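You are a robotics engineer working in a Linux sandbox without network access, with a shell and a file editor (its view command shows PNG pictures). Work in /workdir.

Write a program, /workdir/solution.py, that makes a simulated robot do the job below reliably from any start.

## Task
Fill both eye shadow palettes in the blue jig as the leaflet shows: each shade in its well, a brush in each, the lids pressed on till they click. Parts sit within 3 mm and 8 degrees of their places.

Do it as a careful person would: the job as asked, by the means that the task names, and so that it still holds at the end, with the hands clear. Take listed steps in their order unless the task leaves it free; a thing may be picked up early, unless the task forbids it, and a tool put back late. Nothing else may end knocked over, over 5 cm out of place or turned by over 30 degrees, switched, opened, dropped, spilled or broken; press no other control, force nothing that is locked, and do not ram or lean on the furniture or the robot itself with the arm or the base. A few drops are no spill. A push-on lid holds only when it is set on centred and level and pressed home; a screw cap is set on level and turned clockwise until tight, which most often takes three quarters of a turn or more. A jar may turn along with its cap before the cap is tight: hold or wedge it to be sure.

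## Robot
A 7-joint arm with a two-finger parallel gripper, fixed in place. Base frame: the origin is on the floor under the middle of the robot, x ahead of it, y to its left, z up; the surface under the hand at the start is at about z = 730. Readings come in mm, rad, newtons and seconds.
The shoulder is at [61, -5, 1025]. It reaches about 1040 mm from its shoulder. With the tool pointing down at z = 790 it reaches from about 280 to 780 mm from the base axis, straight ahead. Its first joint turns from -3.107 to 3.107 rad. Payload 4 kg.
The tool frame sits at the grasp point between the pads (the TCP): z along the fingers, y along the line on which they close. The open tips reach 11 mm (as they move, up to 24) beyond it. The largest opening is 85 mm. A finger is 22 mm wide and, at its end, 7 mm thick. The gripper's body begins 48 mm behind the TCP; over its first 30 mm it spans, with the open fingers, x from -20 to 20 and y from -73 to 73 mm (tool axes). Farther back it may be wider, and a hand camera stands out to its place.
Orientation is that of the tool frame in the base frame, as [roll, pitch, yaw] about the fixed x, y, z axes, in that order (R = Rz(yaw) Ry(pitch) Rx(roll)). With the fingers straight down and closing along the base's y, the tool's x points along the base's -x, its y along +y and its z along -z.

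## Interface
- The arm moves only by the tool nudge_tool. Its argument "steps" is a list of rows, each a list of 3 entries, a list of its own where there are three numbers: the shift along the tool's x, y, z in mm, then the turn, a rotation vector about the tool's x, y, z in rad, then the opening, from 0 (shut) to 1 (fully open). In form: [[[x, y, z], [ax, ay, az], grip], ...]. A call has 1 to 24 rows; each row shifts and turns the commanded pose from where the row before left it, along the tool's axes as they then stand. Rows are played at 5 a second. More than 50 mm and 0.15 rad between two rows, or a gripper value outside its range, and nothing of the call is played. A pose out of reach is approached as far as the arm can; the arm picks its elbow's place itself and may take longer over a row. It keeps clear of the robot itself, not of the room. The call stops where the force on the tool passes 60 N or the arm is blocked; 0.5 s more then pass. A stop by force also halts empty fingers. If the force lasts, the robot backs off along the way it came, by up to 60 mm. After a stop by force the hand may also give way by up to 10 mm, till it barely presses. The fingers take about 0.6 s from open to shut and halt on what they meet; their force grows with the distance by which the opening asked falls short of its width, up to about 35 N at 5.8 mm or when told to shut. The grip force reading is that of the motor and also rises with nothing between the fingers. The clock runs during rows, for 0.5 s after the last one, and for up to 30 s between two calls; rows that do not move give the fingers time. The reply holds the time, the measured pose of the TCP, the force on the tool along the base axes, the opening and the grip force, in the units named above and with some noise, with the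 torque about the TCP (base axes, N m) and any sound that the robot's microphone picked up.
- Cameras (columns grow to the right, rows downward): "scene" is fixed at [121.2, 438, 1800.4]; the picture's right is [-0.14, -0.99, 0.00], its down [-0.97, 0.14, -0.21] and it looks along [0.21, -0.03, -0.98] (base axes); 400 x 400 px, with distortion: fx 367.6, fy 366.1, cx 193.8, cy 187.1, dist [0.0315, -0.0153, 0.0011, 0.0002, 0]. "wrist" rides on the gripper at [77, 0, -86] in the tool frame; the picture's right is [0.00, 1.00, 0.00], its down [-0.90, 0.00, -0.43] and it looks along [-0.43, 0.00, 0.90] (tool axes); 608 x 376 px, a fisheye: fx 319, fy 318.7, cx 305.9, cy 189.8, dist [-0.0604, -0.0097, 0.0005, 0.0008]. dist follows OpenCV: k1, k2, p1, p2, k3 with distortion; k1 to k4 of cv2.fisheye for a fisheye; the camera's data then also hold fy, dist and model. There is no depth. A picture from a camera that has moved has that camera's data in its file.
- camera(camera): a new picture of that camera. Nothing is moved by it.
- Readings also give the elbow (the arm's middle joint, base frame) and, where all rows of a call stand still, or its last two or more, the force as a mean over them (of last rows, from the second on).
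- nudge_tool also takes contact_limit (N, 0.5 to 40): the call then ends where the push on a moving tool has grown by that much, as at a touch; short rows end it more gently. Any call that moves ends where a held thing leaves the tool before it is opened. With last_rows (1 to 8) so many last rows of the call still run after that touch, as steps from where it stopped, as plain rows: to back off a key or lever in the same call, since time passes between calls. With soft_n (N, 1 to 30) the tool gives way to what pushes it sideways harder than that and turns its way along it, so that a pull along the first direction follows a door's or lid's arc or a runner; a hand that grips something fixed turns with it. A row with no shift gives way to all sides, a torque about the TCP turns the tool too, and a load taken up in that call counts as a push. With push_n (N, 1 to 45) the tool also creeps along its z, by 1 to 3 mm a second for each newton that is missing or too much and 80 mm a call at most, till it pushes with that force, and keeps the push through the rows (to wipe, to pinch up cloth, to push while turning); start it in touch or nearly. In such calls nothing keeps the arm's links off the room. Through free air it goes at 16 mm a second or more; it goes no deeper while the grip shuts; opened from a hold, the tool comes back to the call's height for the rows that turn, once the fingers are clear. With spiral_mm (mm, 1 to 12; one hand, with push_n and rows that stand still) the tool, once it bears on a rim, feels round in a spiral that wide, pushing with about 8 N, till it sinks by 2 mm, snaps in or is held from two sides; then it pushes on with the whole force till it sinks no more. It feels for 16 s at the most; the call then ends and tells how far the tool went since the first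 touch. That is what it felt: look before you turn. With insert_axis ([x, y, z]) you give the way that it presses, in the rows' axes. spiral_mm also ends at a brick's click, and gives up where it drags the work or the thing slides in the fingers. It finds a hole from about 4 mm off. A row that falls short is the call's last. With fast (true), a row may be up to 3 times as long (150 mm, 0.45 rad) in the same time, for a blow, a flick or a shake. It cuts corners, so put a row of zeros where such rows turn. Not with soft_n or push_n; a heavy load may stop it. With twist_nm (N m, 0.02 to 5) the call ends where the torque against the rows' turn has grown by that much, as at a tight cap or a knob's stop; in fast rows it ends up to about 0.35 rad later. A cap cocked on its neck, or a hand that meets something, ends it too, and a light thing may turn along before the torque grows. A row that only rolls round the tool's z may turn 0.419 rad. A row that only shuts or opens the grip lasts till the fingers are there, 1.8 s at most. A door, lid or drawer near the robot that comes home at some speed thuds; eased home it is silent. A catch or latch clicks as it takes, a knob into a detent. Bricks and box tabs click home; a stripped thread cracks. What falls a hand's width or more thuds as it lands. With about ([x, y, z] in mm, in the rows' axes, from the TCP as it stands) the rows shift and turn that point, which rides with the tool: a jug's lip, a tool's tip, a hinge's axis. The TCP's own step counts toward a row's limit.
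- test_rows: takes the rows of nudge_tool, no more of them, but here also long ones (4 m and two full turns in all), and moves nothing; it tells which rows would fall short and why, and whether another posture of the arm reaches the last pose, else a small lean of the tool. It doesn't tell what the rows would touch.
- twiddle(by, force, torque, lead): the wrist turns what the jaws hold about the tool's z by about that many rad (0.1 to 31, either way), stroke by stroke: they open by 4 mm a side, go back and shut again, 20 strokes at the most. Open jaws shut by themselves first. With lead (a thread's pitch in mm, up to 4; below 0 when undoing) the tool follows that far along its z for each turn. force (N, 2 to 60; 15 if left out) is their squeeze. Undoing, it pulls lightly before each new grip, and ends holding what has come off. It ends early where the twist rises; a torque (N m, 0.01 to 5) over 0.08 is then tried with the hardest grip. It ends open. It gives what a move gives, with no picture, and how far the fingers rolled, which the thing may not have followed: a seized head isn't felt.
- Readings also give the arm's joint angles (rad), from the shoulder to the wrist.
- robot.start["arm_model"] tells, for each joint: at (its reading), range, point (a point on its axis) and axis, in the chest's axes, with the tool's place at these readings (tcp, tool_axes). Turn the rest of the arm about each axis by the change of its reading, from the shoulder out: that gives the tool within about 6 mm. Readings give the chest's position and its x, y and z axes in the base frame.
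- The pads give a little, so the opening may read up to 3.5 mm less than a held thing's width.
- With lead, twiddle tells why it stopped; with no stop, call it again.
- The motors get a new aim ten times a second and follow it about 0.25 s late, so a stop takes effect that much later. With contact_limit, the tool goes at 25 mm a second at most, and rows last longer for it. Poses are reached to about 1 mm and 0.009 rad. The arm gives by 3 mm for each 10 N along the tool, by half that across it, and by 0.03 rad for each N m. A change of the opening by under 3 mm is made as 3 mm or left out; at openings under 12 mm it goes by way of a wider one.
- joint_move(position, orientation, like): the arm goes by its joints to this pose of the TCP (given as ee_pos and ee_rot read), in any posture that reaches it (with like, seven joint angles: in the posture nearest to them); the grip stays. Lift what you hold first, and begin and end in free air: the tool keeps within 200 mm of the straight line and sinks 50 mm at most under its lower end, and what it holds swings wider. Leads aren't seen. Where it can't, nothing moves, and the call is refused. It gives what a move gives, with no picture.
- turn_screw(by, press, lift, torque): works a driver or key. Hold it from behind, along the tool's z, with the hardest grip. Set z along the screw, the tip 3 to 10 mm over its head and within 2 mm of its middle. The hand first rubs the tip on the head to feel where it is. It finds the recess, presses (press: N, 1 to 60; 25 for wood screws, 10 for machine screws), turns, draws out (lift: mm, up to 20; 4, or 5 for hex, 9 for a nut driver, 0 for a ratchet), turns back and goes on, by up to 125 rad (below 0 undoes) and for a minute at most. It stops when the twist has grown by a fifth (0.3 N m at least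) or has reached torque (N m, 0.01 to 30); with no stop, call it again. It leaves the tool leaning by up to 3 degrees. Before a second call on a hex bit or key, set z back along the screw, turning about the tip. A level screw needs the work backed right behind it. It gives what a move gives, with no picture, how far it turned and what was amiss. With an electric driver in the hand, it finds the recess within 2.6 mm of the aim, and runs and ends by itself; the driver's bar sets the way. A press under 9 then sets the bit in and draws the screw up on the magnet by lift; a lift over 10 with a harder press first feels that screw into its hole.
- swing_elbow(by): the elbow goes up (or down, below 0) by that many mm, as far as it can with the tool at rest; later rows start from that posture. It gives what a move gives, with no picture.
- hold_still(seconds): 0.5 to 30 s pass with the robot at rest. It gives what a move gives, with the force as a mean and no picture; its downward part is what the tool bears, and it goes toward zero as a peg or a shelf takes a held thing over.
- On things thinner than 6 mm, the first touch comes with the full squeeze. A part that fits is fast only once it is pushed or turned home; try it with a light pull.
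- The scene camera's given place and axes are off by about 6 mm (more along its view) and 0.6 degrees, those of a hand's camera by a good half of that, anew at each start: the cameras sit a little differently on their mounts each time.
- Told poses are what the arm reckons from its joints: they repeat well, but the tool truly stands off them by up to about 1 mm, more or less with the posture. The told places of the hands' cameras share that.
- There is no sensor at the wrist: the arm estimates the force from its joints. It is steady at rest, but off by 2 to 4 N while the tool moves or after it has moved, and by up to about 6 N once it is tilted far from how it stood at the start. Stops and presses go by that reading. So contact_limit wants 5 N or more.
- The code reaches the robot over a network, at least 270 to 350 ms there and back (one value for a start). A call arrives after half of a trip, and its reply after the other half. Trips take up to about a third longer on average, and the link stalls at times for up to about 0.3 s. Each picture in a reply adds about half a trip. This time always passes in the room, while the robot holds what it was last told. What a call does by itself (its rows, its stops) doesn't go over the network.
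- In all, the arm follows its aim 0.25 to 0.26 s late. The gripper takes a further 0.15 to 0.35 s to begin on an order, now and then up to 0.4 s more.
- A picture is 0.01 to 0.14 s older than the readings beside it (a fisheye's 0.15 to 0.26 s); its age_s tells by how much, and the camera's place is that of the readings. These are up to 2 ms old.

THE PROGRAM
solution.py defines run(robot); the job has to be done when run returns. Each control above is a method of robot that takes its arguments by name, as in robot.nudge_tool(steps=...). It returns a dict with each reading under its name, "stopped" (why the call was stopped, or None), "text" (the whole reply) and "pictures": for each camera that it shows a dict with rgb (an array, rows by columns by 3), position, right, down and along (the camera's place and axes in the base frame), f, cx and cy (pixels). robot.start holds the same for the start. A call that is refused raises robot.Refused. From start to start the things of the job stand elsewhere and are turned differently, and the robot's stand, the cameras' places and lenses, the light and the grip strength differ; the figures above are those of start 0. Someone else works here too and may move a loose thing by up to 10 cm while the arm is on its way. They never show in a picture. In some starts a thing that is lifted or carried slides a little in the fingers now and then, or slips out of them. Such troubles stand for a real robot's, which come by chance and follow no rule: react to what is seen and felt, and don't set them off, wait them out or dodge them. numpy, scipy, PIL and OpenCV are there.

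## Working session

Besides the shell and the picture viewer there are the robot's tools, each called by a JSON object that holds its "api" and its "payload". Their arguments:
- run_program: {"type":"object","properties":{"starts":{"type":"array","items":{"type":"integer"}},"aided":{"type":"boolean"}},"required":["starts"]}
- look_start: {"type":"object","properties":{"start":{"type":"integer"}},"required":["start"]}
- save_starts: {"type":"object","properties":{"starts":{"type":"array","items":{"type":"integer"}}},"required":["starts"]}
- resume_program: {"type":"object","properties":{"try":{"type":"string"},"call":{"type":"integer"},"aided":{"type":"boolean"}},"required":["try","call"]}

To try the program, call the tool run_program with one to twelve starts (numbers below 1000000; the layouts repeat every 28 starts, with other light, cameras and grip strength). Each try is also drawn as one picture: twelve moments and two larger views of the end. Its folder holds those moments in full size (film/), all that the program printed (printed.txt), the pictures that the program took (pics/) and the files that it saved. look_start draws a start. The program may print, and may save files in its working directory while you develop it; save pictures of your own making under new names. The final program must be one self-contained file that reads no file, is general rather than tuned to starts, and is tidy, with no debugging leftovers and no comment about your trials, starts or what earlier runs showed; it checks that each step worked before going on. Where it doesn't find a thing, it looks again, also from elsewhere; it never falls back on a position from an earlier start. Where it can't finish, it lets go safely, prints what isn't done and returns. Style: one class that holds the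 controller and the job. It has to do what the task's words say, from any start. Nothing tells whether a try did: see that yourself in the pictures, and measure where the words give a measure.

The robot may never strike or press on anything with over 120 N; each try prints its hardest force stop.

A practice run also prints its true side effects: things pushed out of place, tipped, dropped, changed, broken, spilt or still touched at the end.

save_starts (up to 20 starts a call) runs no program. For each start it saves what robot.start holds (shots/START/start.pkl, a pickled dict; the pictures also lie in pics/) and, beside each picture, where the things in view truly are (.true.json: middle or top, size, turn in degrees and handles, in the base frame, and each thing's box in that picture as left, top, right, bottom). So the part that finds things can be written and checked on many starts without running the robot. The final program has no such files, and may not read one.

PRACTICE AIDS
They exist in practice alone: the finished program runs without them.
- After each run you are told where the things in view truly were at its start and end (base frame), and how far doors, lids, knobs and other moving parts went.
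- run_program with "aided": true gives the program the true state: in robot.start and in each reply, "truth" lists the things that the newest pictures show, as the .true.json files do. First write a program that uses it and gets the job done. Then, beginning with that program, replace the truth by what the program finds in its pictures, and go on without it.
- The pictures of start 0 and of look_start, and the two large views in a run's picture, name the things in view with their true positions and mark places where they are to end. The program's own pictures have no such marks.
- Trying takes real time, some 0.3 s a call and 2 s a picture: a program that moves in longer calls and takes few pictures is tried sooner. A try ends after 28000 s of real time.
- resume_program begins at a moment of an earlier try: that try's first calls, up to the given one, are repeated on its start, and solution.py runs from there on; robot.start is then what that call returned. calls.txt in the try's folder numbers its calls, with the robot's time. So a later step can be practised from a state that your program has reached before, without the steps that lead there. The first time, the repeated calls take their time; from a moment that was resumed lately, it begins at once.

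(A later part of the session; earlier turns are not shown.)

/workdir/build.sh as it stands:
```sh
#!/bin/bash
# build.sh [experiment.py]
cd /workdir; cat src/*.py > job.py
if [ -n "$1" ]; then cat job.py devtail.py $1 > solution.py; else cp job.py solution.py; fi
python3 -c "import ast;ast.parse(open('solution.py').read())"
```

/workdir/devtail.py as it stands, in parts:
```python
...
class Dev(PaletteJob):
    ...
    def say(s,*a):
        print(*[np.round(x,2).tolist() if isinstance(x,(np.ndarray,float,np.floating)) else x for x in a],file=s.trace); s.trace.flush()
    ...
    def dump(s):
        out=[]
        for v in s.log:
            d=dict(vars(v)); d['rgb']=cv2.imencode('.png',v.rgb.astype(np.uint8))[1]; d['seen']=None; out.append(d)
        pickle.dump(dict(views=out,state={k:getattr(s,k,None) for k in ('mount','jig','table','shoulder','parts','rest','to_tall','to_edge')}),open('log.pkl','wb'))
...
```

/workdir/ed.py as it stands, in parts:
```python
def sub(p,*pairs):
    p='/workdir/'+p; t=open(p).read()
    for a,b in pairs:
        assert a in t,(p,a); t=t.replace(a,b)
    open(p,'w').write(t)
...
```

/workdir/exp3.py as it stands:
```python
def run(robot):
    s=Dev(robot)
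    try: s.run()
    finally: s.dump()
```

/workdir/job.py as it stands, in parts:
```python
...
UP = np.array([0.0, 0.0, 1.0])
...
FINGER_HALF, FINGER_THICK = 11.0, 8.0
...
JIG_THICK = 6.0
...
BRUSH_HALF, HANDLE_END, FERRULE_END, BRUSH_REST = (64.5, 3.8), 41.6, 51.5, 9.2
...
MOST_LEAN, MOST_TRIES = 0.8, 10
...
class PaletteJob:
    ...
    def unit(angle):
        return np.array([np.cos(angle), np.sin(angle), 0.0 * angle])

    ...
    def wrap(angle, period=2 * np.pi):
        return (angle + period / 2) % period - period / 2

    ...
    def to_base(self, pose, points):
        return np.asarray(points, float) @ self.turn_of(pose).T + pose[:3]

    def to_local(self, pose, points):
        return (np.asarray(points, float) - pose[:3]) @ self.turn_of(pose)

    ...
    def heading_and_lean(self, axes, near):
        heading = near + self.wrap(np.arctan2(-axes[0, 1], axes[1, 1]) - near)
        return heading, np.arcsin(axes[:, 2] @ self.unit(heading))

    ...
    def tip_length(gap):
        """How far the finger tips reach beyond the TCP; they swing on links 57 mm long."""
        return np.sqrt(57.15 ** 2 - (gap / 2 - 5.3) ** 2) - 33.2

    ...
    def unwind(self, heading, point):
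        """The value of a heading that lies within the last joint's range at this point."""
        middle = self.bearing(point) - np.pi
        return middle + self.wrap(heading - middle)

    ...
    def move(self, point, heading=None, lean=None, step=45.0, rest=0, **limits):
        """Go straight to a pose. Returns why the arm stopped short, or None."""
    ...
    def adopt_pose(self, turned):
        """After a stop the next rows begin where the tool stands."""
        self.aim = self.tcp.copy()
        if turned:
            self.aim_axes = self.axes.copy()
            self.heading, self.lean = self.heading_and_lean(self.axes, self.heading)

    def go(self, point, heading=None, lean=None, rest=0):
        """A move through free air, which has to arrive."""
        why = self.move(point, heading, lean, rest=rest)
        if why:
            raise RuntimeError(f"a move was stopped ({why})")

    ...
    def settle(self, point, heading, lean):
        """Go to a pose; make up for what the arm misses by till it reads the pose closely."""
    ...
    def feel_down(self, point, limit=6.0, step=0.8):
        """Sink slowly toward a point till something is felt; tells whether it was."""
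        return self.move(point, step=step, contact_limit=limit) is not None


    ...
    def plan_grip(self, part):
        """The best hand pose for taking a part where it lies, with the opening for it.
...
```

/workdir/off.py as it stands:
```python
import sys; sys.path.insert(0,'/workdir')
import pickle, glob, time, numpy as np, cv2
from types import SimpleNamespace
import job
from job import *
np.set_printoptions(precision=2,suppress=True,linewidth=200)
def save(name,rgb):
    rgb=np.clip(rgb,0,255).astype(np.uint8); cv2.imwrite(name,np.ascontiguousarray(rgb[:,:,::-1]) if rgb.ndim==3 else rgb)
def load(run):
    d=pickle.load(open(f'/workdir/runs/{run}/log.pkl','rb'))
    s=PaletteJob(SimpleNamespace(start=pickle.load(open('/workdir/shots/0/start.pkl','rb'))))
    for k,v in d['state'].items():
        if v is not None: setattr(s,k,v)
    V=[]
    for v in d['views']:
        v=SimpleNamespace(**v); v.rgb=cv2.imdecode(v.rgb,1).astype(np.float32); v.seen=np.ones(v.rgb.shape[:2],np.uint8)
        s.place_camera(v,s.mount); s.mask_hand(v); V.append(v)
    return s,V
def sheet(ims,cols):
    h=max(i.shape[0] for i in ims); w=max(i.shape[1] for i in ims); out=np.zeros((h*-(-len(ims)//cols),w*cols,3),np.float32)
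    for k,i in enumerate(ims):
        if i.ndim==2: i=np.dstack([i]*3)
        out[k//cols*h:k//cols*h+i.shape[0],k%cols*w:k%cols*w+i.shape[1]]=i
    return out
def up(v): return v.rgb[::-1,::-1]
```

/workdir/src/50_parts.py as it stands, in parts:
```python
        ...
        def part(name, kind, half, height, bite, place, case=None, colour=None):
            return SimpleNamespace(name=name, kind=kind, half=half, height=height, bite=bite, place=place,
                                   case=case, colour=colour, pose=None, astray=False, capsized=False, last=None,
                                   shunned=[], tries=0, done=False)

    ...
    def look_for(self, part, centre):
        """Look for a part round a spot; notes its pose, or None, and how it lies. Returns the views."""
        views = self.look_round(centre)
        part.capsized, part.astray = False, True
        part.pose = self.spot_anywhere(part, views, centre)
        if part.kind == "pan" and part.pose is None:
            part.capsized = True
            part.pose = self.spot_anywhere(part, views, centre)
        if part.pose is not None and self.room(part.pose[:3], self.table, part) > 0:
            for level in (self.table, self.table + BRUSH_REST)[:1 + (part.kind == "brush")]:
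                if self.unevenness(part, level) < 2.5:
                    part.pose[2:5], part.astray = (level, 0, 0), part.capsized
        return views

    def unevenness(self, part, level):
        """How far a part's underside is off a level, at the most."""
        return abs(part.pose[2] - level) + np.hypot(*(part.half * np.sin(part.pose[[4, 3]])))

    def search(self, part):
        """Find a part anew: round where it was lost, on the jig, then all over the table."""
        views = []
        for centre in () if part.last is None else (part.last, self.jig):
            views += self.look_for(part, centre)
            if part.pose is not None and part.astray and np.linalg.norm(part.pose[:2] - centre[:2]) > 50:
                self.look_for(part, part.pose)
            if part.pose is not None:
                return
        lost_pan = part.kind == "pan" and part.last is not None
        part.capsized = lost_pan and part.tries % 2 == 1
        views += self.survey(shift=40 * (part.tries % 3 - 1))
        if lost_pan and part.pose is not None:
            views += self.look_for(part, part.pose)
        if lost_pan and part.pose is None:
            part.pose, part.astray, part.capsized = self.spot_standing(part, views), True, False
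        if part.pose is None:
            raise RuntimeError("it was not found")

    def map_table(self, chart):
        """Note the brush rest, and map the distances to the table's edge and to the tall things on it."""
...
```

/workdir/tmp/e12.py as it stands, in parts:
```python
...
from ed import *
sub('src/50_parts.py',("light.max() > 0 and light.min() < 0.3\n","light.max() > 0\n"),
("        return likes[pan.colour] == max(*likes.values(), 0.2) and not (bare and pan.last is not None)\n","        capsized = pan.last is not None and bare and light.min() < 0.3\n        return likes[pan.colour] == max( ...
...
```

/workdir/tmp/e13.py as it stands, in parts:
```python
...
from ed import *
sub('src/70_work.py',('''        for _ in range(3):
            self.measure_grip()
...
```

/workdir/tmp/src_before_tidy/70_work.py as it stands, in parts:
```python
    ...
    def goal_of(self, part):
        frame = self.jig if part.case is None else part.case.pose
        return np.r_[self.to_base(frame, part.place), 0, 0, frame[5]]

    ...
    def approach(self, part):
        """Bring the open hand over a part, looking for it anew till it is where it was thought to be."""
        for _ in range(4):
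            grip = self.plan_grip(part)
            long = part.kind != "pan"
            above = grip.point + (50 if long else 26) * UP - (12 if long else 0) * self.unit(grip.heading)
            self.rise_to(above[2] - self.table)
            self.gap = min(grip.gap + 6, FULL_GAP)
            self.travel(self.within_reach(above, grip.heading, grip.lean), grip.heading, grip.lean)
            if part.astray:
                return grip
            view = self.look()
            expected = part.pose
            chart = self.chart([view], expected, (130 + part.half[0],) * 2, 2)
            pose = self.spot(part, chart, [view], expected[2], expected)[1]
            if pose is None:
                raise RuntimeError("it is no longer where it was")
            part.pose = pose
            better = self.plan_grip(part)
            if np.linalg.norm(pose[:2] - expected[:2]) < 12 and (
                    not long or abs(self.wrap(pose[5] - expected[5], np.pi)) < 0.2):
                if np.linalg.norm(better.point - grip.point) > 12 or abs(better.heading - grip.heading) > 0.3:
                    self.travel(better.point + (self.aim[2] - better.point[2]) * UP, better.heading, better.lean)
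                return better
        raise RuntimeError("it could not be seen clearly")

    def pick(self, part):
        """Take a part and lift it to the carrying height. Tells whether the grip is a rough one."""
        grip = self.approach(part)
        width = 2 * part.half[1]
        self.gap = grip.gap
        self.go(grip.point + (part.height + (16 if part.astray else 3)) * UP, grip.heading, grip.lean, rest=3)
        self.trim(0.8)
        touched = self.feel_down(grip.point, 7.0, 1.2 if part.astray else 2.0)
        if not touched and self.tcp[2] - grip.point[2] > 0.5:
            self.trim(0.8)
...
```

```bash
cd /workdir && python3 - <<'E'
from ed import *
sub('src/50_parts.py',
("""        if part.pose is not None and self.room(part.pose[:3], self.table, part) > 0:
            for level in (self.table, self.table + BRUSH_REST)[:1 + (part.kind == "brush")]:
                if self.unevenness(part, level) < 2.5:
                    part.pose[2:5], part.astray = (level, 0, 0), part.capsized
        return views
""","""        if part.pose is not None:
            for level in self.flat_levels(part):
                if self.unevenness(part, level) < 2.5:
                    part.pose[2:5], part.astray = (level, 0, 0), part.capsized
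        return views

    def flat_levels(self, part):
        \"\"\"The levels at which a part can lie flat where it is: the table's, for a brush also the rest's or jig's.\"\"\"
        brush = part.kind == "brush"
        if self.room(part.pose[:3], self.table, part) > 0:
            return [self.table] + [self.table + BRUSH_REST] * brush
        return [self.table + JIG_THICK] * int(brush and self.room(part.pose[:3], self.table + JIG_THICK + 1, part) > 0)
"""))
sub('src/70_work.py',
("""        for _ in range(4):
            grip = self.plan_grip(part)
""","""        for _ in range(7):
            grip = self.plan_grip(part)
"""),
("""            part.pose = pose
            better = self.plan_grip(part)
""","""            part.pose = pose
            if part.kind == "brush" and self.roll_clear(part):
                continue
            better = self.plan_grip(part)
"""),
("""    def pick(self, part):
""","""    def roll_clear(self, brush):
        \"\"\"Roll a brush under the shut fingers off a wall that leaves a finger no room. Tells whether it did.\"\"\"
        shifts = np.arange(-14, 14.1, 0.5)
        points = self.to_base(brush.pose, [[(x, y, 0) for x in (-FINGER_HALF, 0, FINGER_HALF)] for y in shifts])
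        rooms = self.room(points, brush.pose[2] + 3, brush).min(1)
        room, shift = rooms[len(shifts) // 2], shifts[np.argmax(np.minimum(rooms, 17) - np.abs(shifts) / 10)]
        if room > 14.5 or abs(shift) < 1.5:
            return False
        # The brush goes half as far as the fingers, and has to stay within 6 mm of their middle.
        way = np.sign(shift) * self.unit(brush.pose[5] + np.pi / 2)
        ahead = np.clip(6 - room, -5, 3)
        rolled = min(abs(shift), 6 - ahead)
        top = brush.pose[:3] + ahead * way + (brush.height + self.tip_length(0)) * UP
        self.gap = 0.0
        self.settle(top + 10 * UP, self.heading + self.wrap(brush.pose[5] - self.heading, np.pi), 0.0)
        self.feel_down(top - 4 * UP)
        self.go(self.aim - 1.5 * UP)
        self.move(self.aim + 2 * rolled * way, step=1.2, rest=3)
        self.move(self.aim + 10 * UP, step=1.5)
        brush.pose[:3] += rolled * way
        return True

    def pick(self, part):
"""))
E
cat > exp9.py <<'E'
class Drop(Dev):
    def carry(s,pose):
        p=s.held.part
        if s.left.get(p.name) and np.linalg.norm(pose[:2]-s.goal_of(p)[:2])<1:
            xy=list(s.left[p.name].pop(0))
            at=np.r_[s.to_base(s.jig,xy+[0]),0,0,pose[5]+s.rng.normal(0,.08)]
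            way=s.unit(s.jig[5]+np.pi/2)
            at[:3]-=35*way
            super().carry(at)
            s.gap=s.opening+8
            s.move(s.aim+90*way)
            s.say('NOTE DROP',np.round(xy).tolist())
            raise RuntimeError('test drop')
        super().carry(pose)
    def roll_clear(s,b):
        T=[t for t in s.log[-1].truth if t['name'].startswith('double')]
        t=min(T,key=lambda t:np.hypot(*(np.array(t['centre'][:2])-b.pose[:2]))) if T else dict(centre=[0,0,0])
        a=s.to_local(s.jig,b.pose[:3]).round(1).tolist()
        r=super().roll_clear(b); s.say('NOTE roll',r,a,s.to_local(s.jig,t['centre']).round().astype(int).tolist()); return r
    def set_up(s): return True
def run(robot):
    d=pickle.load(open('/workdir/runs/021_start44/log.pkl','rb'))
    st=dict(pickle.load(open('/workdir/shots/0/start.pkl','rb'))); st.update(robot.start)
    class R:
        start=st
        def __getattr__(s,k): return getattr(robot,k)
    s=Drop(R()); s.rng=np.random.default_rng(1)
    for k,v in d['state'].items():
        if k!='parts': setattr(s,k,v)
    s.heading=s.unwind(s.heading_and_lean(s.axes,0)[0],s.tcp); s.adopt_pose(True)
    for p in s.parts:
        p.pose=d['views'][55]['poses'][p.name]; p.done=p.kind in('case','pan')
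        if p.pose is None: p.last=np.r_[s.tcp,0,0,0]
    s.left={'brush of the black case':[(0,-8),(10,-15)],'brush of the white case':[(0,-104),(0,-112),(20,-10)]}
    global MOST_TRIES; MOST_TRIES=14
    try: s.run()
    finally: s.dump()
E
./build.sh exp9.py
```

```text
(no output)
```

{"api": "resume_program", "payload": {"try": "021_start44", "call": 305, "aided": true}}

```text
start 44: the program ran to its end; ended at 1212 s after 389 calls; force stops 0; side effects: none; picture: runs/022_start44/film.png
truly, at the start (base frame, mm): white palette case middle [368.0, 533.0, 735.0], turned -99.0 degrees; cream eye shadow middle [426.0, 42.0, 734.0], turned 21.0 degrees; gold eye shadow middle [345.0, 162.0, 734.0], turned -132.0 degrees; orange eye shadow middle [667.0, -18.0, 734.0], turned -5.0 degrees; pink eye shadow middle [529.0, -9.0, 734.0], turned -59.0 degrees; red eye shadow middle [676.0, 200.0, 734.0], turned -46.0 degrees; brown eye shadow middle [475.0, -116.0, 734.0], turned 149.0 degrees; double-ended brush middle [338.0, 323.0, 743.0], turned -86.0 degrees; black palette case middle [470.0, 513.0, 735.0], turned -91.0 degrees; grey eye shadow middle [348.0, 29.0, 734.0], turned -99.0 degrees; green eye shadow middle [657.0, 130.0, 734.0], turned 17.0 degrees; teal eye shadow middle [411.0, -86.0, 734.0], turned -146.0 degrees; blue eye shadow middle [762.0, -33.0, 734.0], turned -179.0 degrees; purple eye shadow middle [674.0, 274.0, 734.0], turned -158.0 degrees; black eye shadow middle [527.0, 46.0, 734.0], turned 59.0 degrees; double-ended brush middle [378.0, 325.0, 743.0], turned -86.0 degrees
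truly, at the end (base frame, mm): white palette case middle [480.0, 245.0, 741.0], turned -90.0 degrees; cream eye shadow middle [490.0, 320.0, 746.0], turned 20.0 degrees; gold eye shadow middle [489.0, 290.0, 746.0], turned -131.0 degrees; orange eye shadow middle [490.0, 260.0, 746.0], turned -6.0 degrees; pink eye shadow middle [489.0, 230.0, 746.0], turned -61.0 degrees; red eye shadow middle [490.0, 200.0, 746.0], turned -106.0 degrees; brown eye shadow middle [489.0, 170.0, 746.0], turned 149.0 degrees; double-ended brush middle [466.0, 246.0, 746.0], turned -90.0 degrees; black palette case middle [571.0, 245.0, 741.0], turned -90.0 degrees; grey eye shadow middle [580.0, 320.0, 746.0], turned -99.0 degrees; green eye shadow middle [580.0, 290.0, 746.0], turned 32.0 degrees; teal eye shadow middle [580.0, 260.0, 746.0], turned -146.0 degrees; blue eye shadow middle [580.0, 230.0, 746.0], turned 152.0 degrees; purple eye shadow middle [580.0, 200.0, 746.0], turned 142.0 degrees; black eye shadow middle [580.0, 170.0, 746.0], turned 59.0 degrees; double-ended brush middle [555.0, 246.0, 746.0], turned -90.0 degrees
The brush of the black case: a finger landed on something.
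The brush of the black case: test drop.
The brush of the black case: test drop.
The brush of the black case: a move was stopped (stopped in row 1: the held thing left the tool; the commanded pose is now the measured one).
The brush of the black case: a finger landed on something.
The brush of the white case: test drop.
The brush of the white case: test drop.
The brush of the white case: test drop.
Both palettes are filled and shut.
```

```bash
cd /workdir && ./st.py -a 022_start44 | cut -c1-420; grep -n "NOTE roll\|FAIL\|stopped in\|grip " runs/022_start44/trace.txt | head -48 | cut -c1-190
```

```text
== 022_start44
brush blackC !look_for 0 [536,237,737,0,0,-90] T3.4 !roll True [10.1,13.0,6.0] [12,15,9] T3.5 !roll True [10.1,8.7,6.0] [12,10,9] !roll False [10.2,3.0,6.0] [12,5,9] T3.3 !FAIL a finger landed on something
brush blackC !look_for 6 [526,237,737,0,0,-90] !roll False [10.4,3.3,6.0] [12,5,9] !DROP [0,-8] !FAIL test drop
brush blackC !look_for 10 [495,247,751,0,0,-89] astray !look_for 13 [496,247,751,0,0,-89] astray l0.00R T19.0
brush blackC !roll False [-1.1,-121.3,0.0] [0,-120,3] !roll False [-1.0,-121.4,0.0] [0,-120,3] !DROP [10,-15] !FAIL test drop
brush blackC !look_for 18 [534,239,737,0,0,-90] T3.4 !roll True [7.6,10.4,6.0] [10,12,9] !roll False [7.3,3.0,6.0] [9,5,9] T-2.4 !FAIL a move was stopped (stopped in row 1: the held thing left t
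brush blackC !look_for 23 [523,240,737,0,0,-90] !roll False [7.0,-0.2,6.0] [9,1,9] T3.1 !FAIL a finger landed on something
brush blackC !look_for 27 [523,240,737,0,0,-90] !roll False [7.0,-0.2,6.0] [9,1,9] m31(-0.1,-0.1,0.1 t0,0 s0.89) b32(0.7,0.9,0.0 t0,0 s0.93)
brush whiteC !roll False [-77.2,-187.9,9.2] [-76,-186,12] !DROP [0,-104] !FAIL test drop
brush whiteC !look_for 34 [429,246,731,0,0,-89] l0.00R T3.5 !roll True [0.2,-94.4,0.0] [2,-93,3] T3.2 !roll True [1.2,-101.5,0.0] [3,-100,3] !roll False [1.3,-104.5,0.0] [3,-103,3] !DROP [0,-112] !FAIL test drop
brush whiteC !look_for 40 [425,247,731,0,0,85] l0.00R T3.0 !roll True [0.3,-98.9,0.0] [1,-98,3] !roll False [-1.3,-109.3,0.0] [0,-108,3] !DROP [20,-10] !FAIL test drop
brush whiteC !look_for 45 [520,227,737,0,0,-86] l0.00R T3.2 !roll True [20.2,-2.8,6.0] [22,-2,9] !roll False [19.8,0.3,6.0] [21,2,9] m50(-0.1,0.0,-0.0 t-0,-1 s0.86) b51(1.3,-0.1,0.0 t0,0 s0.93)
lid blackC   l-0.64R T8.0
lid blackC   m56(-0.0,-0.1,-0.6 t0,1 s1.00) T4.6 b57(-0.1,-0.9,0.0 t0,0 s0.90) T6.8 !click True
lid whiteC   l59(1.5,0.3,0.0 t0,0 s0.93) m61(-0.2,0.6,-1.2 t0,-0 s1.00) T4.1 b62(0.2,-0.7,0.0 t0,0 s0.97) T6.7 !click True
10:  grip [535.94, 236.76, 760.87] -90.3 0.0 12.6 False
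17:  mv 532.5 [534.88, 236.79, 764.05] h -90.44 l 0.0 err [-0.08, 0.21, 3.35] [-0.35, -0.17] F [1.0, -2.4, 1.0] o 0.0 25.2 q [0.58, 0.85, 0.21, 1.54, -0.23, 0.78, 1.28] stopped in row 18: th
21:NOTE roll True [10.1, 13.0, 6.0] [12, 15, 9]
22:  grip [531.3, 236.82, 760.87] -90.44 0.0 12.6 False
31:  mv 553.1 [534.91, 236.79, 764.05] h -90.27 l 0.0 err [0.59, -0.19, 3.45] [0.05, -0.0] F [1.1, -2.3, 1.4] o 0.0 25.4 q [0.57, 0.85, 0.19, 1.54, -0.2, 0.78, 1.27] stopped in row 18: the f
35:NOTE roll True [10.1, 8.7, 6.0] [12, 10, 9]
36:  grip [523.77, 236.84, 760.87] -90.27 0.0 14.93 False
42:NOTE roll False [10.2, 3.0, 6.0] [12, 5, 9]
43:  grip [526.12, 236.72, 760.87] -90.29 0.0 12.6 False
45:  mv 569.3 [526.12, 236.72, 760.87] h -90.29 l 0.0 err [0.98, 0.38, 3.33] [0.07, 0.0] F [2.6, -2.3, 0.4] o 12.8 0.0 q [0.56, 0.84, 0.16, 1.57, -0.18, 0.74, 1.25] stopped in row 6: the for
46:FAIL a finger landed on something
58:  grip [525.99, 236.71, 760.87] -90.32 0.0 12.7 False
63:NOTE roll False [10.4, 3.3, 6.0] [12, 5, 9]
64:  grip [526.37, 236.58, 760.87] -90.28 0.0 12.6 False
73:FAIL test drop
92:  grip [495.67, 246.64, 773.43] -65.73 0.0 29.55 True
100:  mv 674.6 [388.12, 246.54, 745.34] h -89.97 l -0.01 err [0.98, -0.24, 18.96] [0.1, -0.11] F [0.8, -1.4, 0.8] o 7.6 30.9 q [0.71, 0.68, 0.11, 1.98, -0.17, 0.48, 1.1] stopped in row 10: t
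104:  grip [388.12, 247.25, 756.07] -90.13 0.0 19.6 False
110:NOTE roll False [-1.1, -121.3, 0.0] [0, -120, 3]
111:  grip [401.83, 248.36, 756.07] -93.2 0.0 19.6 False
112:  grip [401.83, 248.36, 756.07] -93.2 0.0 19.6 False
119:NOTE roll False [-1.0, -121.4, 0.0] [0, -120, 3]
120:  grip [401.76, 248.26, 756.07] -93.21 0.0 19.6 False
128:FAIL test drop
140:  grip [533.8, 239.27, 760.87] -90.16 0.0 12.6 False
148:  mv 736.7 [534.94, 239.27, 764.05] h -90.14 l 0.0 err [0.16, 0.03, 3.35] [-0.02, 0.0] F [1.6, -2.3, 1.9] o 0.0 24.6 q [0.52, 0.84, 0.1, 1.54, -0.11, 0.76, 1.19] stopped in row 18: the f
152:NOTE roll True [7.6, 10.4, 6.0] [10, 12, 9]
153:  grip [526.11, 239.29, 760.87] -90.14 0.0 12.62 False
159:NOTE roll False [7.3, 3.0, 6.0] [9, 5, 9]
160:  grip [526.13, 239.62, 760.87] -90.16 0.0 12.6 False
165:  mv 756.7 [526.13, 239.62, 784.87] h -90.16 l 0.0 err [-0.93, -0.52, -2.37] [0.06, 0.17] F [0.8, -1.5, -0.4] o 0.0 24.6 q [0.52, 0.81, 0.08, 1.55, -0.08, 0.79, 1.16] stopped in row 1: t
166:FAIL a move was stopped (stopped in row 1: the held thing left the tool; the commanded pose is now the measured one)
178:  grip [523.03, 239.74, 760.87] -90.39 0.0 14.87 False
184:NOTE roll False [7.0, -0.2, 6.0] [9, 1, 9]
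185:  grip [522.93, 239.99, 760.87] -90.31 0.0 14.79 False
187:  mv 793.7 [522.93, 239.99, 760.87] h -90.31 l 0.0 err [-0.23, -0.69, 3.13] [-0.02, -0.11] F [1.8, -1.6, 2.6] o 14.5 0.4 q [0.51, 0.83, 0.06, 1.58, -0.07, 0.74, 1.15] stopped in row 6: t
188:FAIL a finger landed on something
200:  grip [522.83, 239.57, 760.87] -90.3 0.0 14.69 False
206:NOTE roll False [7.0, -0.2, 6.0] [9, 1, 9]
207:  grip [522.93, 239.97, 760.87] -90.3 0.0 14.8 False
224:  grip [336.31, 324.46, 764.07] -86.4 0.0 19.6 False
229:NOTE roll False [-77.2, -187.9, 9.2] [-76, -186, 12]
230:  grip [335.37, 324.57, 764.07] -86.56 0.0 19.6 False
238:FAIL test drop
250:  grip [428.67, 285.14, 756.07] -269.22 0.0 12.6 True
257:  mv 897.6 [429.93, 247.01, 758.05] h -269.17 l 0.0 err [1.07, -0.21, 3.45] [0.08, -0.11] F [2.1, -1.0, 1.1] o 0.0 22.6 q [1.06, 0.84, 0.74, 1.88, -0.82, 0.76, -1.41] stopped in row 18: 
261:NOTE roll True [0.2, -94.4, 0.0] [2, -93, 3]
262:  grip [421.48, 246.89, 756.07] -89.17 0.0 12.6 False
```

```bash
cd /workdir && awk 'length>120{print FILENAME": "FNR": "length}' src/*.py; ./build.sh exp3.py
```

```text
(no output)
```

{"api": "run_program", "payload": {"starts": [40,57,58,67,71,73,74,75], "aided": true}}

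```text
start 40: the program ran to its end; ended at 720 s after 415 calls; force stops 0; side effects: none; picture: runs/023_start40/film.png
truly, at the start (base frame, mm): white palette case middle [191.0, 382.0, 735.0], turned 152.0 degrees; cream eye shadow middle [668.0, 380.0, 734.0], turned 79.0 degrees; gold eye shadow middle [559.0, -38.0, 734.0], turned -146.0 degrees; orange eye shadow middle [773.0, 52.0, 734.0], turned 46.0 degrees; pink eye shadow middle [707.0, 130.0, 734.0], turned 21.0 degrees; red eye shadow middle [551.0, 256.0, 734.0], turned -139.0 degrees; brown eye shadow middle [580.0, 186.0, 734.0], turned -115.0 degrees; double-ended brush middle [322.0, 222.0, 743.0], turned -38.0 degrees; black palette case middle [199.0, 531.0, 735.0], turned -45.0 degrees; grey eye shadow middle [637.0, 307.0, 734.0], turned -90.0 degrees; green eye shadow middle [579.0, 45.0, 734.0], turned 68.0 degrees; teal eye shadow middle [522.0, 216.0, 734.0], turned 172.0 degrees; blue eye shadow middle [676.0, 16.0, 734.0], turned -53.0 degrees; purple eye shadow middle [682.0, 256.0, 734.0], turned 121.0 degrees; black eye shadow middle [391.0, 151.0, 734.0], turned -108.0 degrees; double-ended brush middle [347.0, 254.0, 743.0], turned -38.0 degrees
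truly, at the end (base frame, mm): white palette case middle [414.0, 337.0, 741.0], turned -45.0 degrees; cream eye shadow middle [367.0, 396.0, 746.0], turned -26.0 degrees; gold eye shadow middle [389.0, 375.0, 746.0], turned -146.0 degrees; orange eye shadow middle [410.0, 354.0, 746.0], turned 61.0 degrees; pink eye shadow middle [431.0, 333.0, 746.0], turned -22.0 degrees; red eye shadow middle [452.0, 312.0, 746.0], turned -140.0 degrees; brown eye shadow middle [473.0, 290.0, 746.0], turned -115.0 degrees; double-ended brush middle [403.0, 325.0, 746.0], turned -45.0 degrees; black palette case middle [478.0, 400.0, 741.0], turned -45.0 degrees; grey eye shadow middle [431.0, 460.0, 746.0], turned -90.0 degrees; green eye shadow middle [453.0, 439.0, 746.0], turned 68.0 degrees; teal eye shadow middle [474.0, 417.0, 746.0], turned 172.0 degrees; blue eye shadow middle [495.0, 396.0, 746.0], turned -53.0 degrees; purple eye shadow middle [517.0, 374.0, 746.0], turned 122.0 degrees; black eye shadow middle [537.0, 354.0, 746.0], turned -108.0 degrees; double-ended brush middle [468.0, 390.0, 746.0], turned -45.0 degrees
The pink pan: a move was stopped (stopped in row 7: the held thing left the tool; the commanded pose is now the measured one).
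Both palettes are filled and shut.

start 57: the program ran to its end; ended at 662 s after 401 calls; force stops 0; side effects: none; picture: runs/023_start57/film.png
truly, at the start (base frame, mm): white palette case middle [147.0, 417.0, 735.0], turned -36.0 degrees; cream eye shadow middle [472.0, 126.0, 734.0], turned 177.0 degrees; gold eye shadow middle [569.0, 39.0, 734.0], turned -91.0 degrees; orange eye shadow middle [626.0, 1.0, 734.0], turned 170.0 degrees; pink eye shadow middle [598.0, 430.0, 734.0], turned -130.0 degrees; red eye shadow middle [523.0, 196.0, 734.0], turned 11.0 degrees; brown eye shadow middle [554.0, 282.0, 734.0], turned -33.0 degrees; double-ended brush middle [272.0, 281.0, 743.0], turned -53.0 degrees; black palette case middle [192.0, 517.0, 735.0], turned -54.0 degrees; grey eye shadow middle [641.0, 346.0, 734.0], turned -60.0 degrees; green eye shadow middle [687.0, 185.0, 734.0], turned 143.0 degrees; teal eye shadow middle [699.0, 393.0, 734.0], turned -80.0 degrees; blue eye shadow middle [589.0, 96.0, 734.0], turned 159.0 degrees; purple eye shadow middle [409.0, 229.0, 734.0], turned 35.0 degrees; black eye shadow middle [397.0, 170.0, 734.0], turned 144.0 degrees; double-ended brush middle [304.0, 305.0, 743.0], turned -53.0 degrees
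truly, at the end (base frame, mm): white palette case middle [378.0, 372.0, 741.0], turned -45.0 degrees; cream eye shadow middle [332.0, 431.0, 746.0], turned 177.0 degrees; gold eye shadow middle [354.0, 411.0, 746.0], turned -91.0 degrees; orange eye shadow middle [374.0, 390.0, 746.0], turned 170.0 degrees; pink eye shadow middle [396.0, 368.0, 746.0], turned 109.0 degrees; red eye shadow middle [417.0, 346.0, 746.0], turned 11.0 degrees; brown eye shadow middle [439.0, 326.0, 746.0], turned -33.0 degrees; double-ended brush middle [368.0, 360.0, 746.0], turned -45.0 degrees; black palette case middle [442.0, 436.0, 741.0], turned -45.0 degrees; grey eye shadow middle [396.0, 495.0, 746.0], turned -60.0 degrees; green eye shadow middle [417.0, 475.0, 746.0], turned 143.0 degrees; teal eye shadow middle [438.0, 453.0, 746.0], turned -126.0 degrees; blue eye shadow middle [459.0, 432.0, 746.0], turned 159.0 degrees; purple eye shadow middle [481.0, 411.0, 746.0], turned 36.0 degrees; black eye shadow middle [502.0, 390.0, 746.0], turned 144.0 degrees; double-ended brush middle [431.0, 425.0, 746.0], turned -45.0 degrees
Both palettes are filled and shut.

start 58: the program ran to its end; ended at 686 s after 413 calls; force stops 0; side effects: none; picture: runs/023_start58/film.png
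truly, at the start (base frame, mm): white palette case middle [37.0, 546.0, 735.0], turned -38.0 degrees; cream eye shadow middle [256.0, 319.0, 734.0], turned -79.0 degrees; gold eye shadow middle [434.0, 407.0, 734.0], turned 13.0 degrees; orange eye shadow middle [373.0, 325.0, 734.0], turned -132.0 degrees; pink eye shadow middle [165.0, 359.0, 734.0], turned -48.0 degrees; red eye shadow middle [452.0, 600.0, 734.0], turned 142.0 degrees; brown eye shadow middle [588.0, 326.0, 734.0], turned -21.0 degrees; double-ended brush middle [185.0, 401.0, 743.0], turned -45.0 degrees; black palette case middle [55.0, 670.0, 735.0], turned -49.0 degrees; grey eye shadow middle [367.0, 244.0, 734.0], turned -86.0 degrees; green eye shadow middle [414.0, 292.0, 734.0], turned 42.0 degrees; teal eye shadow middle [576.0, 429.0, 734.0], turned -37.0 degrees; blue eye shadow middle [592.0, 192.0, 734.0], turned -148.0 degrees; purple eye shadow middle [450.0, 154.0, 734.0], turned 16.0 degrees; black eye shadow middle [520.0, 395.0, 734.0], turned -98.0 degrees; double-ended brush middle [213.0, 429.0, 743.0], turned -45.0 degrees
truly, at the end (base frame, mm): white palette case middle [272.0, 478.0, 741.0], turned -45.0 degrees; cream eye shadow middle [226.0, 537.0, 746.0], turned -73.0 degrees; gold eye shadow middle [247.0, 516.0, 746.0], turned 13.0 degrees; orange eye shadow middle [268.0, 495.0, 746.0], turned -129.0 degrees; pink eye shadow middle [290.0, 474.0, 746.0], turned -50.0 degrees; red eye shadow middle [311.0, 452.0, 746.0], turned 125.0 degrees; brown eye shadow middle [333.0, 432.0, 746.0], turned -21.0 degrees; double-ended brush middle [326.0, 531.0, 746.0], turned -45.0 degrees; black palette case middle [336.0, 542.0, 741.0], turned -45.0 degrees;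 grey eye shadow middle [289.0, 601.0, 746.0], turned -86.0 degrees; green eye shadow middle [311.0, 580.0, 746.0], turned 42.0 degrees; teal eye shadow middle [332.0, 559.0, 746.0], turned -37.0 degrees; blue eye shadow middle [353.0, 537.0, 746.0], turned -148.0 degrees; purple eye shadow middle [374.0, 516.0, 746.0], turned 16.0 degrees; black eye shadow middle [396.0, 495.0, 746.0], turned -99.0 degrees; double-ended brush middle [262.0, 467.0, 746.0], turned -45.0 degrees
The red pan: a move was stopped (stopped in row 5: the held thing left the tool; the commanded pose is now the measured one).
The red pan: a move was stopped (stopped in row 4: the held thing left the tool; the commanded pose is now the measured one).
Both palettes are filled and shut.

start 67: the program ran to its end; ended at 724 s after 427 calls; force stops 0; side effects: none; picture: runs/023_start67/film.png
truly, at the start (base frame, mm): white palette case middle [22.0, 568.0, 735.0], turned -46.0 degrees; cream eye shadow middle [651.0, 360.0, 734.0], turned -131.0 degrees; gold eye shadow middle [433.0, 289.0, 734.0], turned 29.0 degrees; orange eye shadow middle [550.0, 515.0, 734.0], turned 99.0 degrees; pink eye shadow middle [476.0, 332.0, 734.0], turned 28.0 degrees; red eye shadow middle [529.0, 181.0, 734.0], turned 127.0 degrees; brown eye shadow middle [674.0, 162.0, 734.0], turned 83.0 degrees; double-ended brush middle [200.0, 336.0, 743.0], turned -44.0 degrees; black palette case middle [119.0, 578.0, 735.0], turned -44.0 degrees; grey eye shadow middle [420.0, 153.0, 734.0], turned -154.0 degrees; green eye shadow middle [488.0, 504.0, 734.0], turned 64.0 degrees; teal eye shadow middle [612.0, 100.0, 734.0], turned -151.0 degrees; blue eye shadow middle [506.0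, 384.0, 734.0], turned -150.0 degrees; purple eye shadow middle [579.0, 343.0, 734.0], turned -57.0 degrees; black eye shadow middle [654.0, 264.0, 734.0], turned 57.0 degrees; double-ended brush middle [228.0, 364.0, 743.0], turned -44.0 degrees
truly, at the end (base frame, mm): white palette case middle [308.0, 443.0, 741.0], turned -45.0 degrees; cream eye shadow middle [262.0, 502.0, 746.0], turned -131.0 degrees; gold eye shadow middle [283.0, 481.0, 746.0], turned 29.0 degrees; orange eye shadow middle [304.0, 460.0, 746.0], turned -131.0 degrees; pink eye shadow middle [325.0, 439.0, 746.0], turned 28.0 degrees; red eye shadow middle [347.0, 417.0, 746.0], turned 127.0 degrees; brown eye shadow middle [367.0, 396.0, 746.0], turned 98.0 degrees; double-ended brush middle [361.0, 495.0, 746.0], turned -45.0 degrees; black palette case middle [371.0, 506.0, 741.0], turned -45.0 degrees; grey eye shadow middle [325.0, 566.0, 746.0], turned -154.0 degrees; green eye shadow middle [347.0, 545.0, 746.0], turned 64.0 degrees; teal eye shadow middle [368.0, 524.0, 746.0], turned -166.0 degrees; blue eye shadow middle [389.0, 503.0, 746.0], turned -150.0 degrees; purple eye shadow middle [410.0, 481.0, 746.0], turned -57.0 degrees; black eye shadow middle [431.0, 460.0, 746.0], turned 57.0 degrees; double-ended brush middle [298.0, 432.0, 746.0], turned -45.0 degrees
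The teal pan: it is not in the fingers.
The orange pan: a move was stopped (stopped in row 12: the held thing left the tool; the commanded pose is now the measured one).
Both palettes are filled and shut.

start 71: the program ran to its end; ended at 797 s after 467 calls; force stops 0; side effects: none; picture: runs/023_start71/film.png
truly, at the start (base frame, mm): white palette case middle [184.0, 511.0, 735.0], turned -45.0 degrees; cream eye shadow middle [634.0, 186.0, 734.0], turned 50.0 degrees; gold eye shadow middle [880.0, 351.0, 734.0], turned 146.0 degrees; orange eye shadow middle [472.0, 205.0, 734.0], turned 29.0 degrees; pink eye shadow middle [551.0, 188.0, 734.0], turned 63.0 degrees; red eye shadow middle [692.0, 475.0, 734.0], turned -98.0 degrees; brown eye shadow middle [812.0, 235.0, 734.0], turned -60.0 degrees; double-ended brush middle [412.0, 310.0, 743.0], turned -44.0 degrees; black palette case middle [250.0, 567.0, 735.0], turned -37.0 degrees; grey eye shadow middle [571.0, 87.0, 734.0], turned 91.0 degrees; green eye shadow middle [722.0, 232.0, 734.0], turned 73.0 degrees; teal eye shadow middle [601.0, 146.0, 734.0], turned 97.0 degrees; blue eye shadow middle [614.0, 246.0, 734.0], turned 36.0 degrees; purple eye shadow middle [761.0, 34.0, 734.0], turned -56.0 degrees; black eye shadow middle [749.0, 286.0, 734.0], turned 164.0 degrees; double-ended brush middle [439.0, 339.0, 743.0], turned -44.0 degrees
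truly, at the end (base frame, mm): white palette case middle [485.0, 407.0, 741.0], turned -45.0 degrees; cream eye shadow middle [439.0, 466.0, 746.0], turned 51.0 degrees; gold eye shadow middle [460.0, 445.0, 746.0], turned -109.0 degrees; orange eye shadow middle [482.0, 424.0, 746.0], turned 29.0 degrees; pink eye shadow middle [503.0, 403.0, 746.0], turned 64.0 degrees; red eye shadow middle [524.0, 381.0, 746.0], turned -37.0 degrees; brown eye shadow middle [545.0, 360.0, 746.0], turned 31.0 degrees; double-ended brush middle [538.0, 459.0, 746.0], turned -45.0 degrees; black palette case middle [548.0, 471.0, 741.0], turned -45.0 degrees; grey eye shadow middle [502.0, 530.0, 746.0], turned 91.0 degrees; green eye shadow middle [523.0, 509.0, 746.0], turned 73.0 degrees; teal eye shadow middle [544.0, 488.0, 746.0], turned 97.0 degrees; blue eye shadow middle [566.0, 466.0, 746.0], turned 36.0 degrees; purple eye shadow middle [587.0, 446.0, 746.0], turned -55.0 degrees; black eye shadow middle [608.0, 424.0, 746.0], turned 135.0 degrees; double-ended brush middle [475.0, 395.0, 746.0], turned -45.0 degrees
The grey pan: it is no longer where it was.
Both palettes are filled and shut.

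start 73: the program ran to its end; ended at 930 s after 504 calls; force stops 0; side effects: none; picture: runs/023_start73/film.png
truly, at the start (base frame, mm): white palette case middle [227.0, 490.0, 735.0], turned -36.0 degrees; cream eye shadow middle [826.0, 197.0, 734.0], turned -15.0 degrees; gold eye shadow middle [670.0, 411.0, 734.0], turned 16.0 degrees; orange eye shadow middle [640.0, 508.0, 734.0], turned 92.0 degrees; pink eye shadow middle [595.0, 116.0, 734.0], turned -41.0 degrees; red eye shadow middle [620.0, 207.0, 734.0], turned 157.0 degrees; brown eye shadow middle [583.0, 326.0, 734.0], turned -57.0 degrees; double-ended brush middle [374.0, 333.0, 743.0], turned -44.0 degrees; black palette case middle [267.0, 598.0, 735.0], turned -48.0 degrees; grey eye shadow middle [476.0, 254.0, 734.0], turned 75.0 degrees; green eye shadow middle [661.0, 155.0, 734.0], turned -138.0 degrees; teal eye shadow middle [704.0, 213.0, 734.0], turned 21.0 degrees; blue eye shadow middle [658.0, 303.0, 734.0], turned -36.0 degrees; purple eye shadow middle [387.0, 257.0, 734.0], turned -153.0 degrees; black eye shadow middle [567.0, 257.0, 734.0], turned -179.0 degrees; double-ended brush middle [402.0, 362.0, 743.0], turned -44.0 degrees
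truly, at the end (base frame, mm): white palette case middle [449.0, 443.0, 741.0], turned -45.0 degrees; cream eye shadow middle [403.0, 503.0, 746.0], turned 135.0 degrees; gold eye shadow middle [424.0, 481.0, 746.0], turned 122.0 degrees; orange eye shadow middle [445.0, 460.0, 746.0], turned 33.0 degrees; pink eye shadow middle [467.0, 439.0, 746.0], turned -40.0 degrees; red eye shadow middle [488.0, 417.0, 746.0], turned 157.0 degrees; brown eye shadow middle [509.0, 396.0, 746.0], turned -56.0 degrees; double-ended brush middle [502.0, 495.0, 746.0], turned -45.0 degrees; black palette case middle [513.0, 506.0, 741.0], turned -45.0 degrees; grey eye shadow middle [467.0, 566.0, 746.0], turned 75.0 degrees; green eye shadow middle [488.0, 545.0, 746.0], turned -138.0 degrees; teal eye shadow middle [509.0, 524.0, 746.0], turned 160.0 degrees; blue eye shadow middle [530.0, 502.0, 746.0], turned -36.0 degrees; purple eye shadow middle [551.0, 481.0, 746.0], turned -153.0 degrees; black eye shadow middle [573.0, 460.0, 746.0], turned -179.0 degrees; double-ended brush middle [438.0, 432.0, 746.0], turned -45.0 degrees
The black case: a move was stopped (stopped in row 1: the held thing left the tool; the commanded pose is now the measured one).
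The teal pan: a move was stopped (stopped in row 5: the held thing left the tool; the commanded pose is now the measured one).
Both palettes are filled and shut.

start 74: the program ran to its end; ended at 637 s after 390 calls; force stops 0; side effects: none; picture: runs/023_start74/film.png
truly, at the start (base frame, mm): white palette case middle [106.0, 410.0, 735.0], turned 141.0 degrees; cream eye shadow middle [565.0, -4.0, 734.0], turned 43.0 degrees; gold eye shadow middle [354.0, 131.0, 734.0], turned -114.0 degrees; orange eye shadow middle [498.0, 473.0, 734.0], turned -174.0 degrees; pink eye shadow middle [475.0, 171.0, 734.0], turned 90.0 degrees; red eye shadow middle [650.0, 252.0, 734.0], turned -65.0 degrees; brown eye shadow middle [565.0, 155.0, 734.0], turned -6.0 degrees; double-ended brush middle [283.0, 211.0, 743.0], turned -47.0 degrees; black palette case middle [194.0, 443.0, 735.0], turned -43.0 degrees; grey eye shadow middle [573.0, 235.0, 734.0], turned 120.0 degrees; green eye shadow middle [700.0, 25.0, 734.0], turned -73.0 degrees; teal eye shadow middle [815.0, 205.0, 734.0], turned 3.0 degrees; blue eye shadow middle [448.0, 96.0, 734.0], turned 105.0 degrees; purple eye shadow middle [423.0, 151.0, 734.0], turned -52.0 degrees; black eye shadow middle [484.0, -14.0, 734.0], turned 117.0 degrees; double-ended brush middle [313.0, 238.0, 743.0], turned -47.0 degrees
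truly, at the end (base frame, mm): white palette case middle [379.0, 301.0, 741.0], turned -45.0 degrees; cream eye shadow middle [332.0, 360.0, 746.0], turned 43.0 degrees; gold eye shadow middle [353.0, 339.0, 746.0], turned -114.0 degrees; orange eye shadow middle [375.0, 319.0, 746.0], turned 126.0 degrees; pink eye shadow middle [396.0, 297.0, 746.0], turned 90.0 degrees; red eye shadow middle [417.0, 275.0, 746.0], turned -65.0 degrees; brown eye shadow middle [438.0, 255.0, 746.0], turned -6.0 degrees; double-ended brush middle [431.0, 354.0, 746.0], turned -45.0 degrees; black palette case middle [442.0, 365.0, 741.0], turned -45.0 degrees; grey eye shadow middle [395.0, 425.0, 746.0], turned 121.0 degrees; green eye shadow middle [416.0, 403.0, 746.0], turned -73.0 degrees; teal eye shadow middle [438.0, 382.0, 746.0], turned 108.0 degrees; blue eye shadow middle [459.0, 360.0, 746.0], turned 105.0 degrees; purple eye shadow middle [481.0, 339.0, 746.0], turned -52.0 degrees; black eye shadow middle [501.0, 318.0, 746.0], turned 117.0 degrees; double-ended brush middle [368.0, 290.0, 746.0], turned -45.0 degrees
Both palettes are filled and shut.

start 75: the program ran to its end; ended at 916 s after 520 calls; force stops 0; side effects: none; picture: runs/023_start75/film.png
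truly, at the start (base frame, mm): white palette case middle [41.0, 477.0, 735.0], turned -49.0 degrees; cream eye shadow middle [512.0, 73.0, 734.0], turned -103.0 degrees; gold eye shadow middle [523.0, 434.0, 734.0], turned -102.0 degrees; orange eye shadow middle [442.0, 347.0, 734.0], turned 10.0 degrees; pink eye shadow middle [479.0, 19.0, 734.0], turned -67.0 degrees; red eye shadow middle [393.0, 562.0, 734.0], turned 80.0 degrees; brown eye shadow middle [424.0, 278.0, 734.0], turned 3.0 degrees; double-ended brush middle [177.0, 302.0, 743.0], turned -52.0 degrees; black palette case middle [69.0, 569.0, 735.0], turned -45.0 degrees; grey eye shadow middle [509.0, 304.0, 734.0], turned -121.0 degrees; green eye shadow middle [381.0, 119.0, 734.0], turned 168.0 degrees; teal eye shadow middle [640.0, 174.0, 734.0], turned -5.0 degrees; blue eye shadow middle [629.0, 327.0, 734.0], turned 55.0 degrees; purple eye shadow middle [304.0, 180.0, 734.0], turned 177.0 degrees; black eye shadow middle [260.0, 241.0, 734.0], turned 25.0 degrees; double-ended brush middle [208.0, 326.0, 743.0], turned -52.0 degrees
truly, at the end (base frame, mm): white palette case middle [272.0, 407.0, 741.0], turned -45.0 degrees; cream eye shadow middle [226.0, 466.0, 746.0], turned -107.0 degrees; gold eye shadow middle [247.0, 446.0, 746.0], turned -162.0 degrees; orange eye shadow middle [269.0, 425.0, 746.0], turned 10.0 degrees; pink eye shadow middle [290.0, 403.0, 746.0], turned -67.0 degrees; red eye shadow middle [311.0, 382.0, 746.0], turned 20.0 degrees; brown eye shadow middle [332.0, 361.0, 746.0], turned 3.0 degrees; double-ended brush middle [325.0, 461.0, 746.0], turned -45.0 degrees; black palette case middle [336.0, 471.0, 741.0], turned -45.0 degrees; grey eye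 shadow middle [289.0, 530.0, 746.0], turned -121.0 degrees; green eye shadow middle [310.0, 510.0, 746.0], turned 163.0 degrees; teal eye shadow middle [332.0, 488.0, 746.0], turned -4.0 degrees; blue eye shadow middle [353.0, 467.0, 746.0], turned 54.0 degrees; purple eye shadow middle [374.0, 446.0, 746.0], turned 177.0 degrees; black eye shadow middle [395.0, 425.0, 746.0], turned 24.0 degrees; double-ended brush middle [261.0, 397.0, 746.0], turned -45.0 degrees
The green pan: a move was stopped (stopped in row 4: the held thing left the tool; the commanded pose is now the measured one).
The blue pan: a move was stopped (stopped in row 1: the held thing left the tool; the commanded pose is now the measured one).
The blue pan: a move was stopped (stopped in row 1: the held thing left the tool; the commanded pose is now the measured one).
The lid of the black case: a move was stopped (stopped in row 2: the held thing left the tool; the commanded pose is now the measured one).
The lid of the black case: it is not in the fingers.
Both palettes are filled and shut.
```

```bash
cd /workdir && ./st.py 023_start40 023_start57 023_start58 023_start67 023_start71 023_start73 023_start74 023_start75 | cut -c1-300; ls runs/023_start75/film | head -20; cat > tmp/ends.py <<'E'
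import sys,glob,cv2,numpy as np
sys.path.insert(0,'/workdir')
from off import sheet
ims=[]
for r in sys.argv[1:]:
    f=cv2.imread(f'/workdir/runs/{r}/film.png'); im=f[600:,640:].copy()
    cv2.putText(im,r,(5,390),0,0.6,(255,255,255),2); ims.append(im)
cv2.imwrite('/workdir/tmp/a.png',sheet(ims,3).astype(np.uint8))
E
python3 tmp/ends.py 023_start40 023_start57 023_start58 023_start67 023_start71 023_start73 023_start74 023_start75
```

```text
== 023_start40
pink         T0.4 !FAIL a move was stopped (stopped in row 7: the held thing left t
pink         !look_for 46 [527,253,731,0,0,-45] m50(-0.6,0.9,-0.0 t0,1 s1.00) T4.3 b51(1.0,-0.3,0.0 t0,-0 s1.00)
== 023_start57
== 023_start58
red          l0.08 T-1.1 !FAIL a move was stopped (stopped in row 5: the held thing left t
red          !look_for 49 [418,575,730,0,0,-45] T0.5 !FAIL a move was stopped (stopped in row 4: the held thing left t
red          !look_for 53 [311,451,743,0,-1,-45] astray
lid blackC   l66(1.4,0.7,0.0 t0,0 s0.94) l-0.40 m68(0.1,-0.2,-2.6 t-0,-3 s1.00) T5.5 b69(0.1,-0.2,0.0 t0,0 s1.00) T6.8 !click True
== 023_start67
grey         m19(-0.4,-0.2,-0.0 t0,1 s1.00) T4.0 b20(1.6,-0.7,0.0 t3,-3 s0.82)
teal         l0.08 m25(0.0,0.0,0.0 t0,-0 s0.00) !FAIL it is not in the fingers
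teal         !look_for 26 [368,523,742,-1,-1,-45] astray
orange       l0.16 T-0.2 !FAIL a move was stopped (stopped in row 12: the held thing left 
orange       !look_for 45 [415,435,747,-1,-2,-45] astray l0.00R T7.8
== 023_start71
whiteC       m16(0.3,0.2,-6.5 t0,1 s0.84) T3.2 b17(0.7,0.4,0.0 t0,0 s0.78)
grey         l-0.32 !FAIL it is no longer where it was
grey         !look_for 19 None CAPS !look_for 22 None CAPS !SURVEY missing [] !look_for 30 [571,86,731,0,0,-45] m34(-0.0,0.5,-0.0 t0,0 s1.00) T4.3 b35(0.1,-0.2,0.0 t0,-0 s0.96)
brown        l-0.32 m67(0.0,0.2,0.0 t0,-1 s0.95) T6.6 m68(0.1,0.1,0.0 t-0,-0 s0.93) T7.3 m69(0.0,-0.1,0.0 t0,0 s0.91) T4.7 b70(-0.2,-0.6,0.0 t0,-2 s1.00)
lid blackC   l-0.64R T9.8
== 023_start73
blackC       T-0.5 !FAIL a move was stopped (stopped in row 1: the held thing left t
blackC       !look_for 13 [267,597,731,0,0,312] m17(0.4,-0.1,-0.9 t0,0 s0.89) b18(0.1,0.5,0.0 t0,0 s0.78)
teal         T-0.5 !FAIL a move was stopped (stopped in row 5: the held thing left t
teal         !look_for 29 [623,272,731,0,0,-45] CAPS !look_for 32 [623,273,731,0,0,-45] CAPS l0.00R T7.9 T13.3
teal         !look_for 35 [554,187,731,0,0,-45] m39(-0.1,0.3,-0.0 t0,1 s1.00) b40(-0.1,0.6,0.0 t-0,1 s1.00)
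lid blackC   l-0.64R T9.0
== 023_start74
lid blackC   m63(0.3,0.2,0.4 t-0,-1 s1.00) T5.8 b64(-1.8,1.0,0.0 t0,0 s0.90) T6.8 !click True
== 023_start75
blackC       m13(0.3,0.2,-6.3 t0,2 s0.81) T3.4 b14(-0.4,0.3,0.0 t0,0 s0.73)
green        T-0.3 !FAIL a move was stopped (stopped in row 4: the held thing left t
green        !look_for 22 [372,166,731,0,0,-45] m26(-0.2,0.3,-0.1 t-0,1 s0.98) T3.8 b27(-0.0,0.4,0.0 t-0,0 s1.00)
blue         T-0.3 !FAIL a move was stopped (stopped in row 1: the held thing left t
blue         !look_for 32 [537,329,731,0,0,-45] T-0.6 !FAIL a move was stopped (stopped in row 1: the held thing left t
blue         !look_for 36 [537,329,731,0,0,-45] m40(0.0,0.4,-0.1 t-0,1 s1.00) T4.2 b41(-0.8,-0.3,0.0 t-0,1 s1.00)
lid blackC   l-0.16 T-1.2 !FAIL a move was stopped (stopped in row 2: the held thing left t
lid blackC   !look_for 75 [256,625,739,-21,0,-46] astray l0.00R T6.2 !FAIL it is not in the fingers
lid blackC   !look_for 78 [260,631,738,16,-1,133] astray l0.00R T14.7
00_0s.png
01_38s.png
02_62s.png
03_117s.png
04_165s.png
05_235s.png
06_292s.png
07_407s.png
08_561s.png
09_737s.png
10_817s.png
11_916s.png
```

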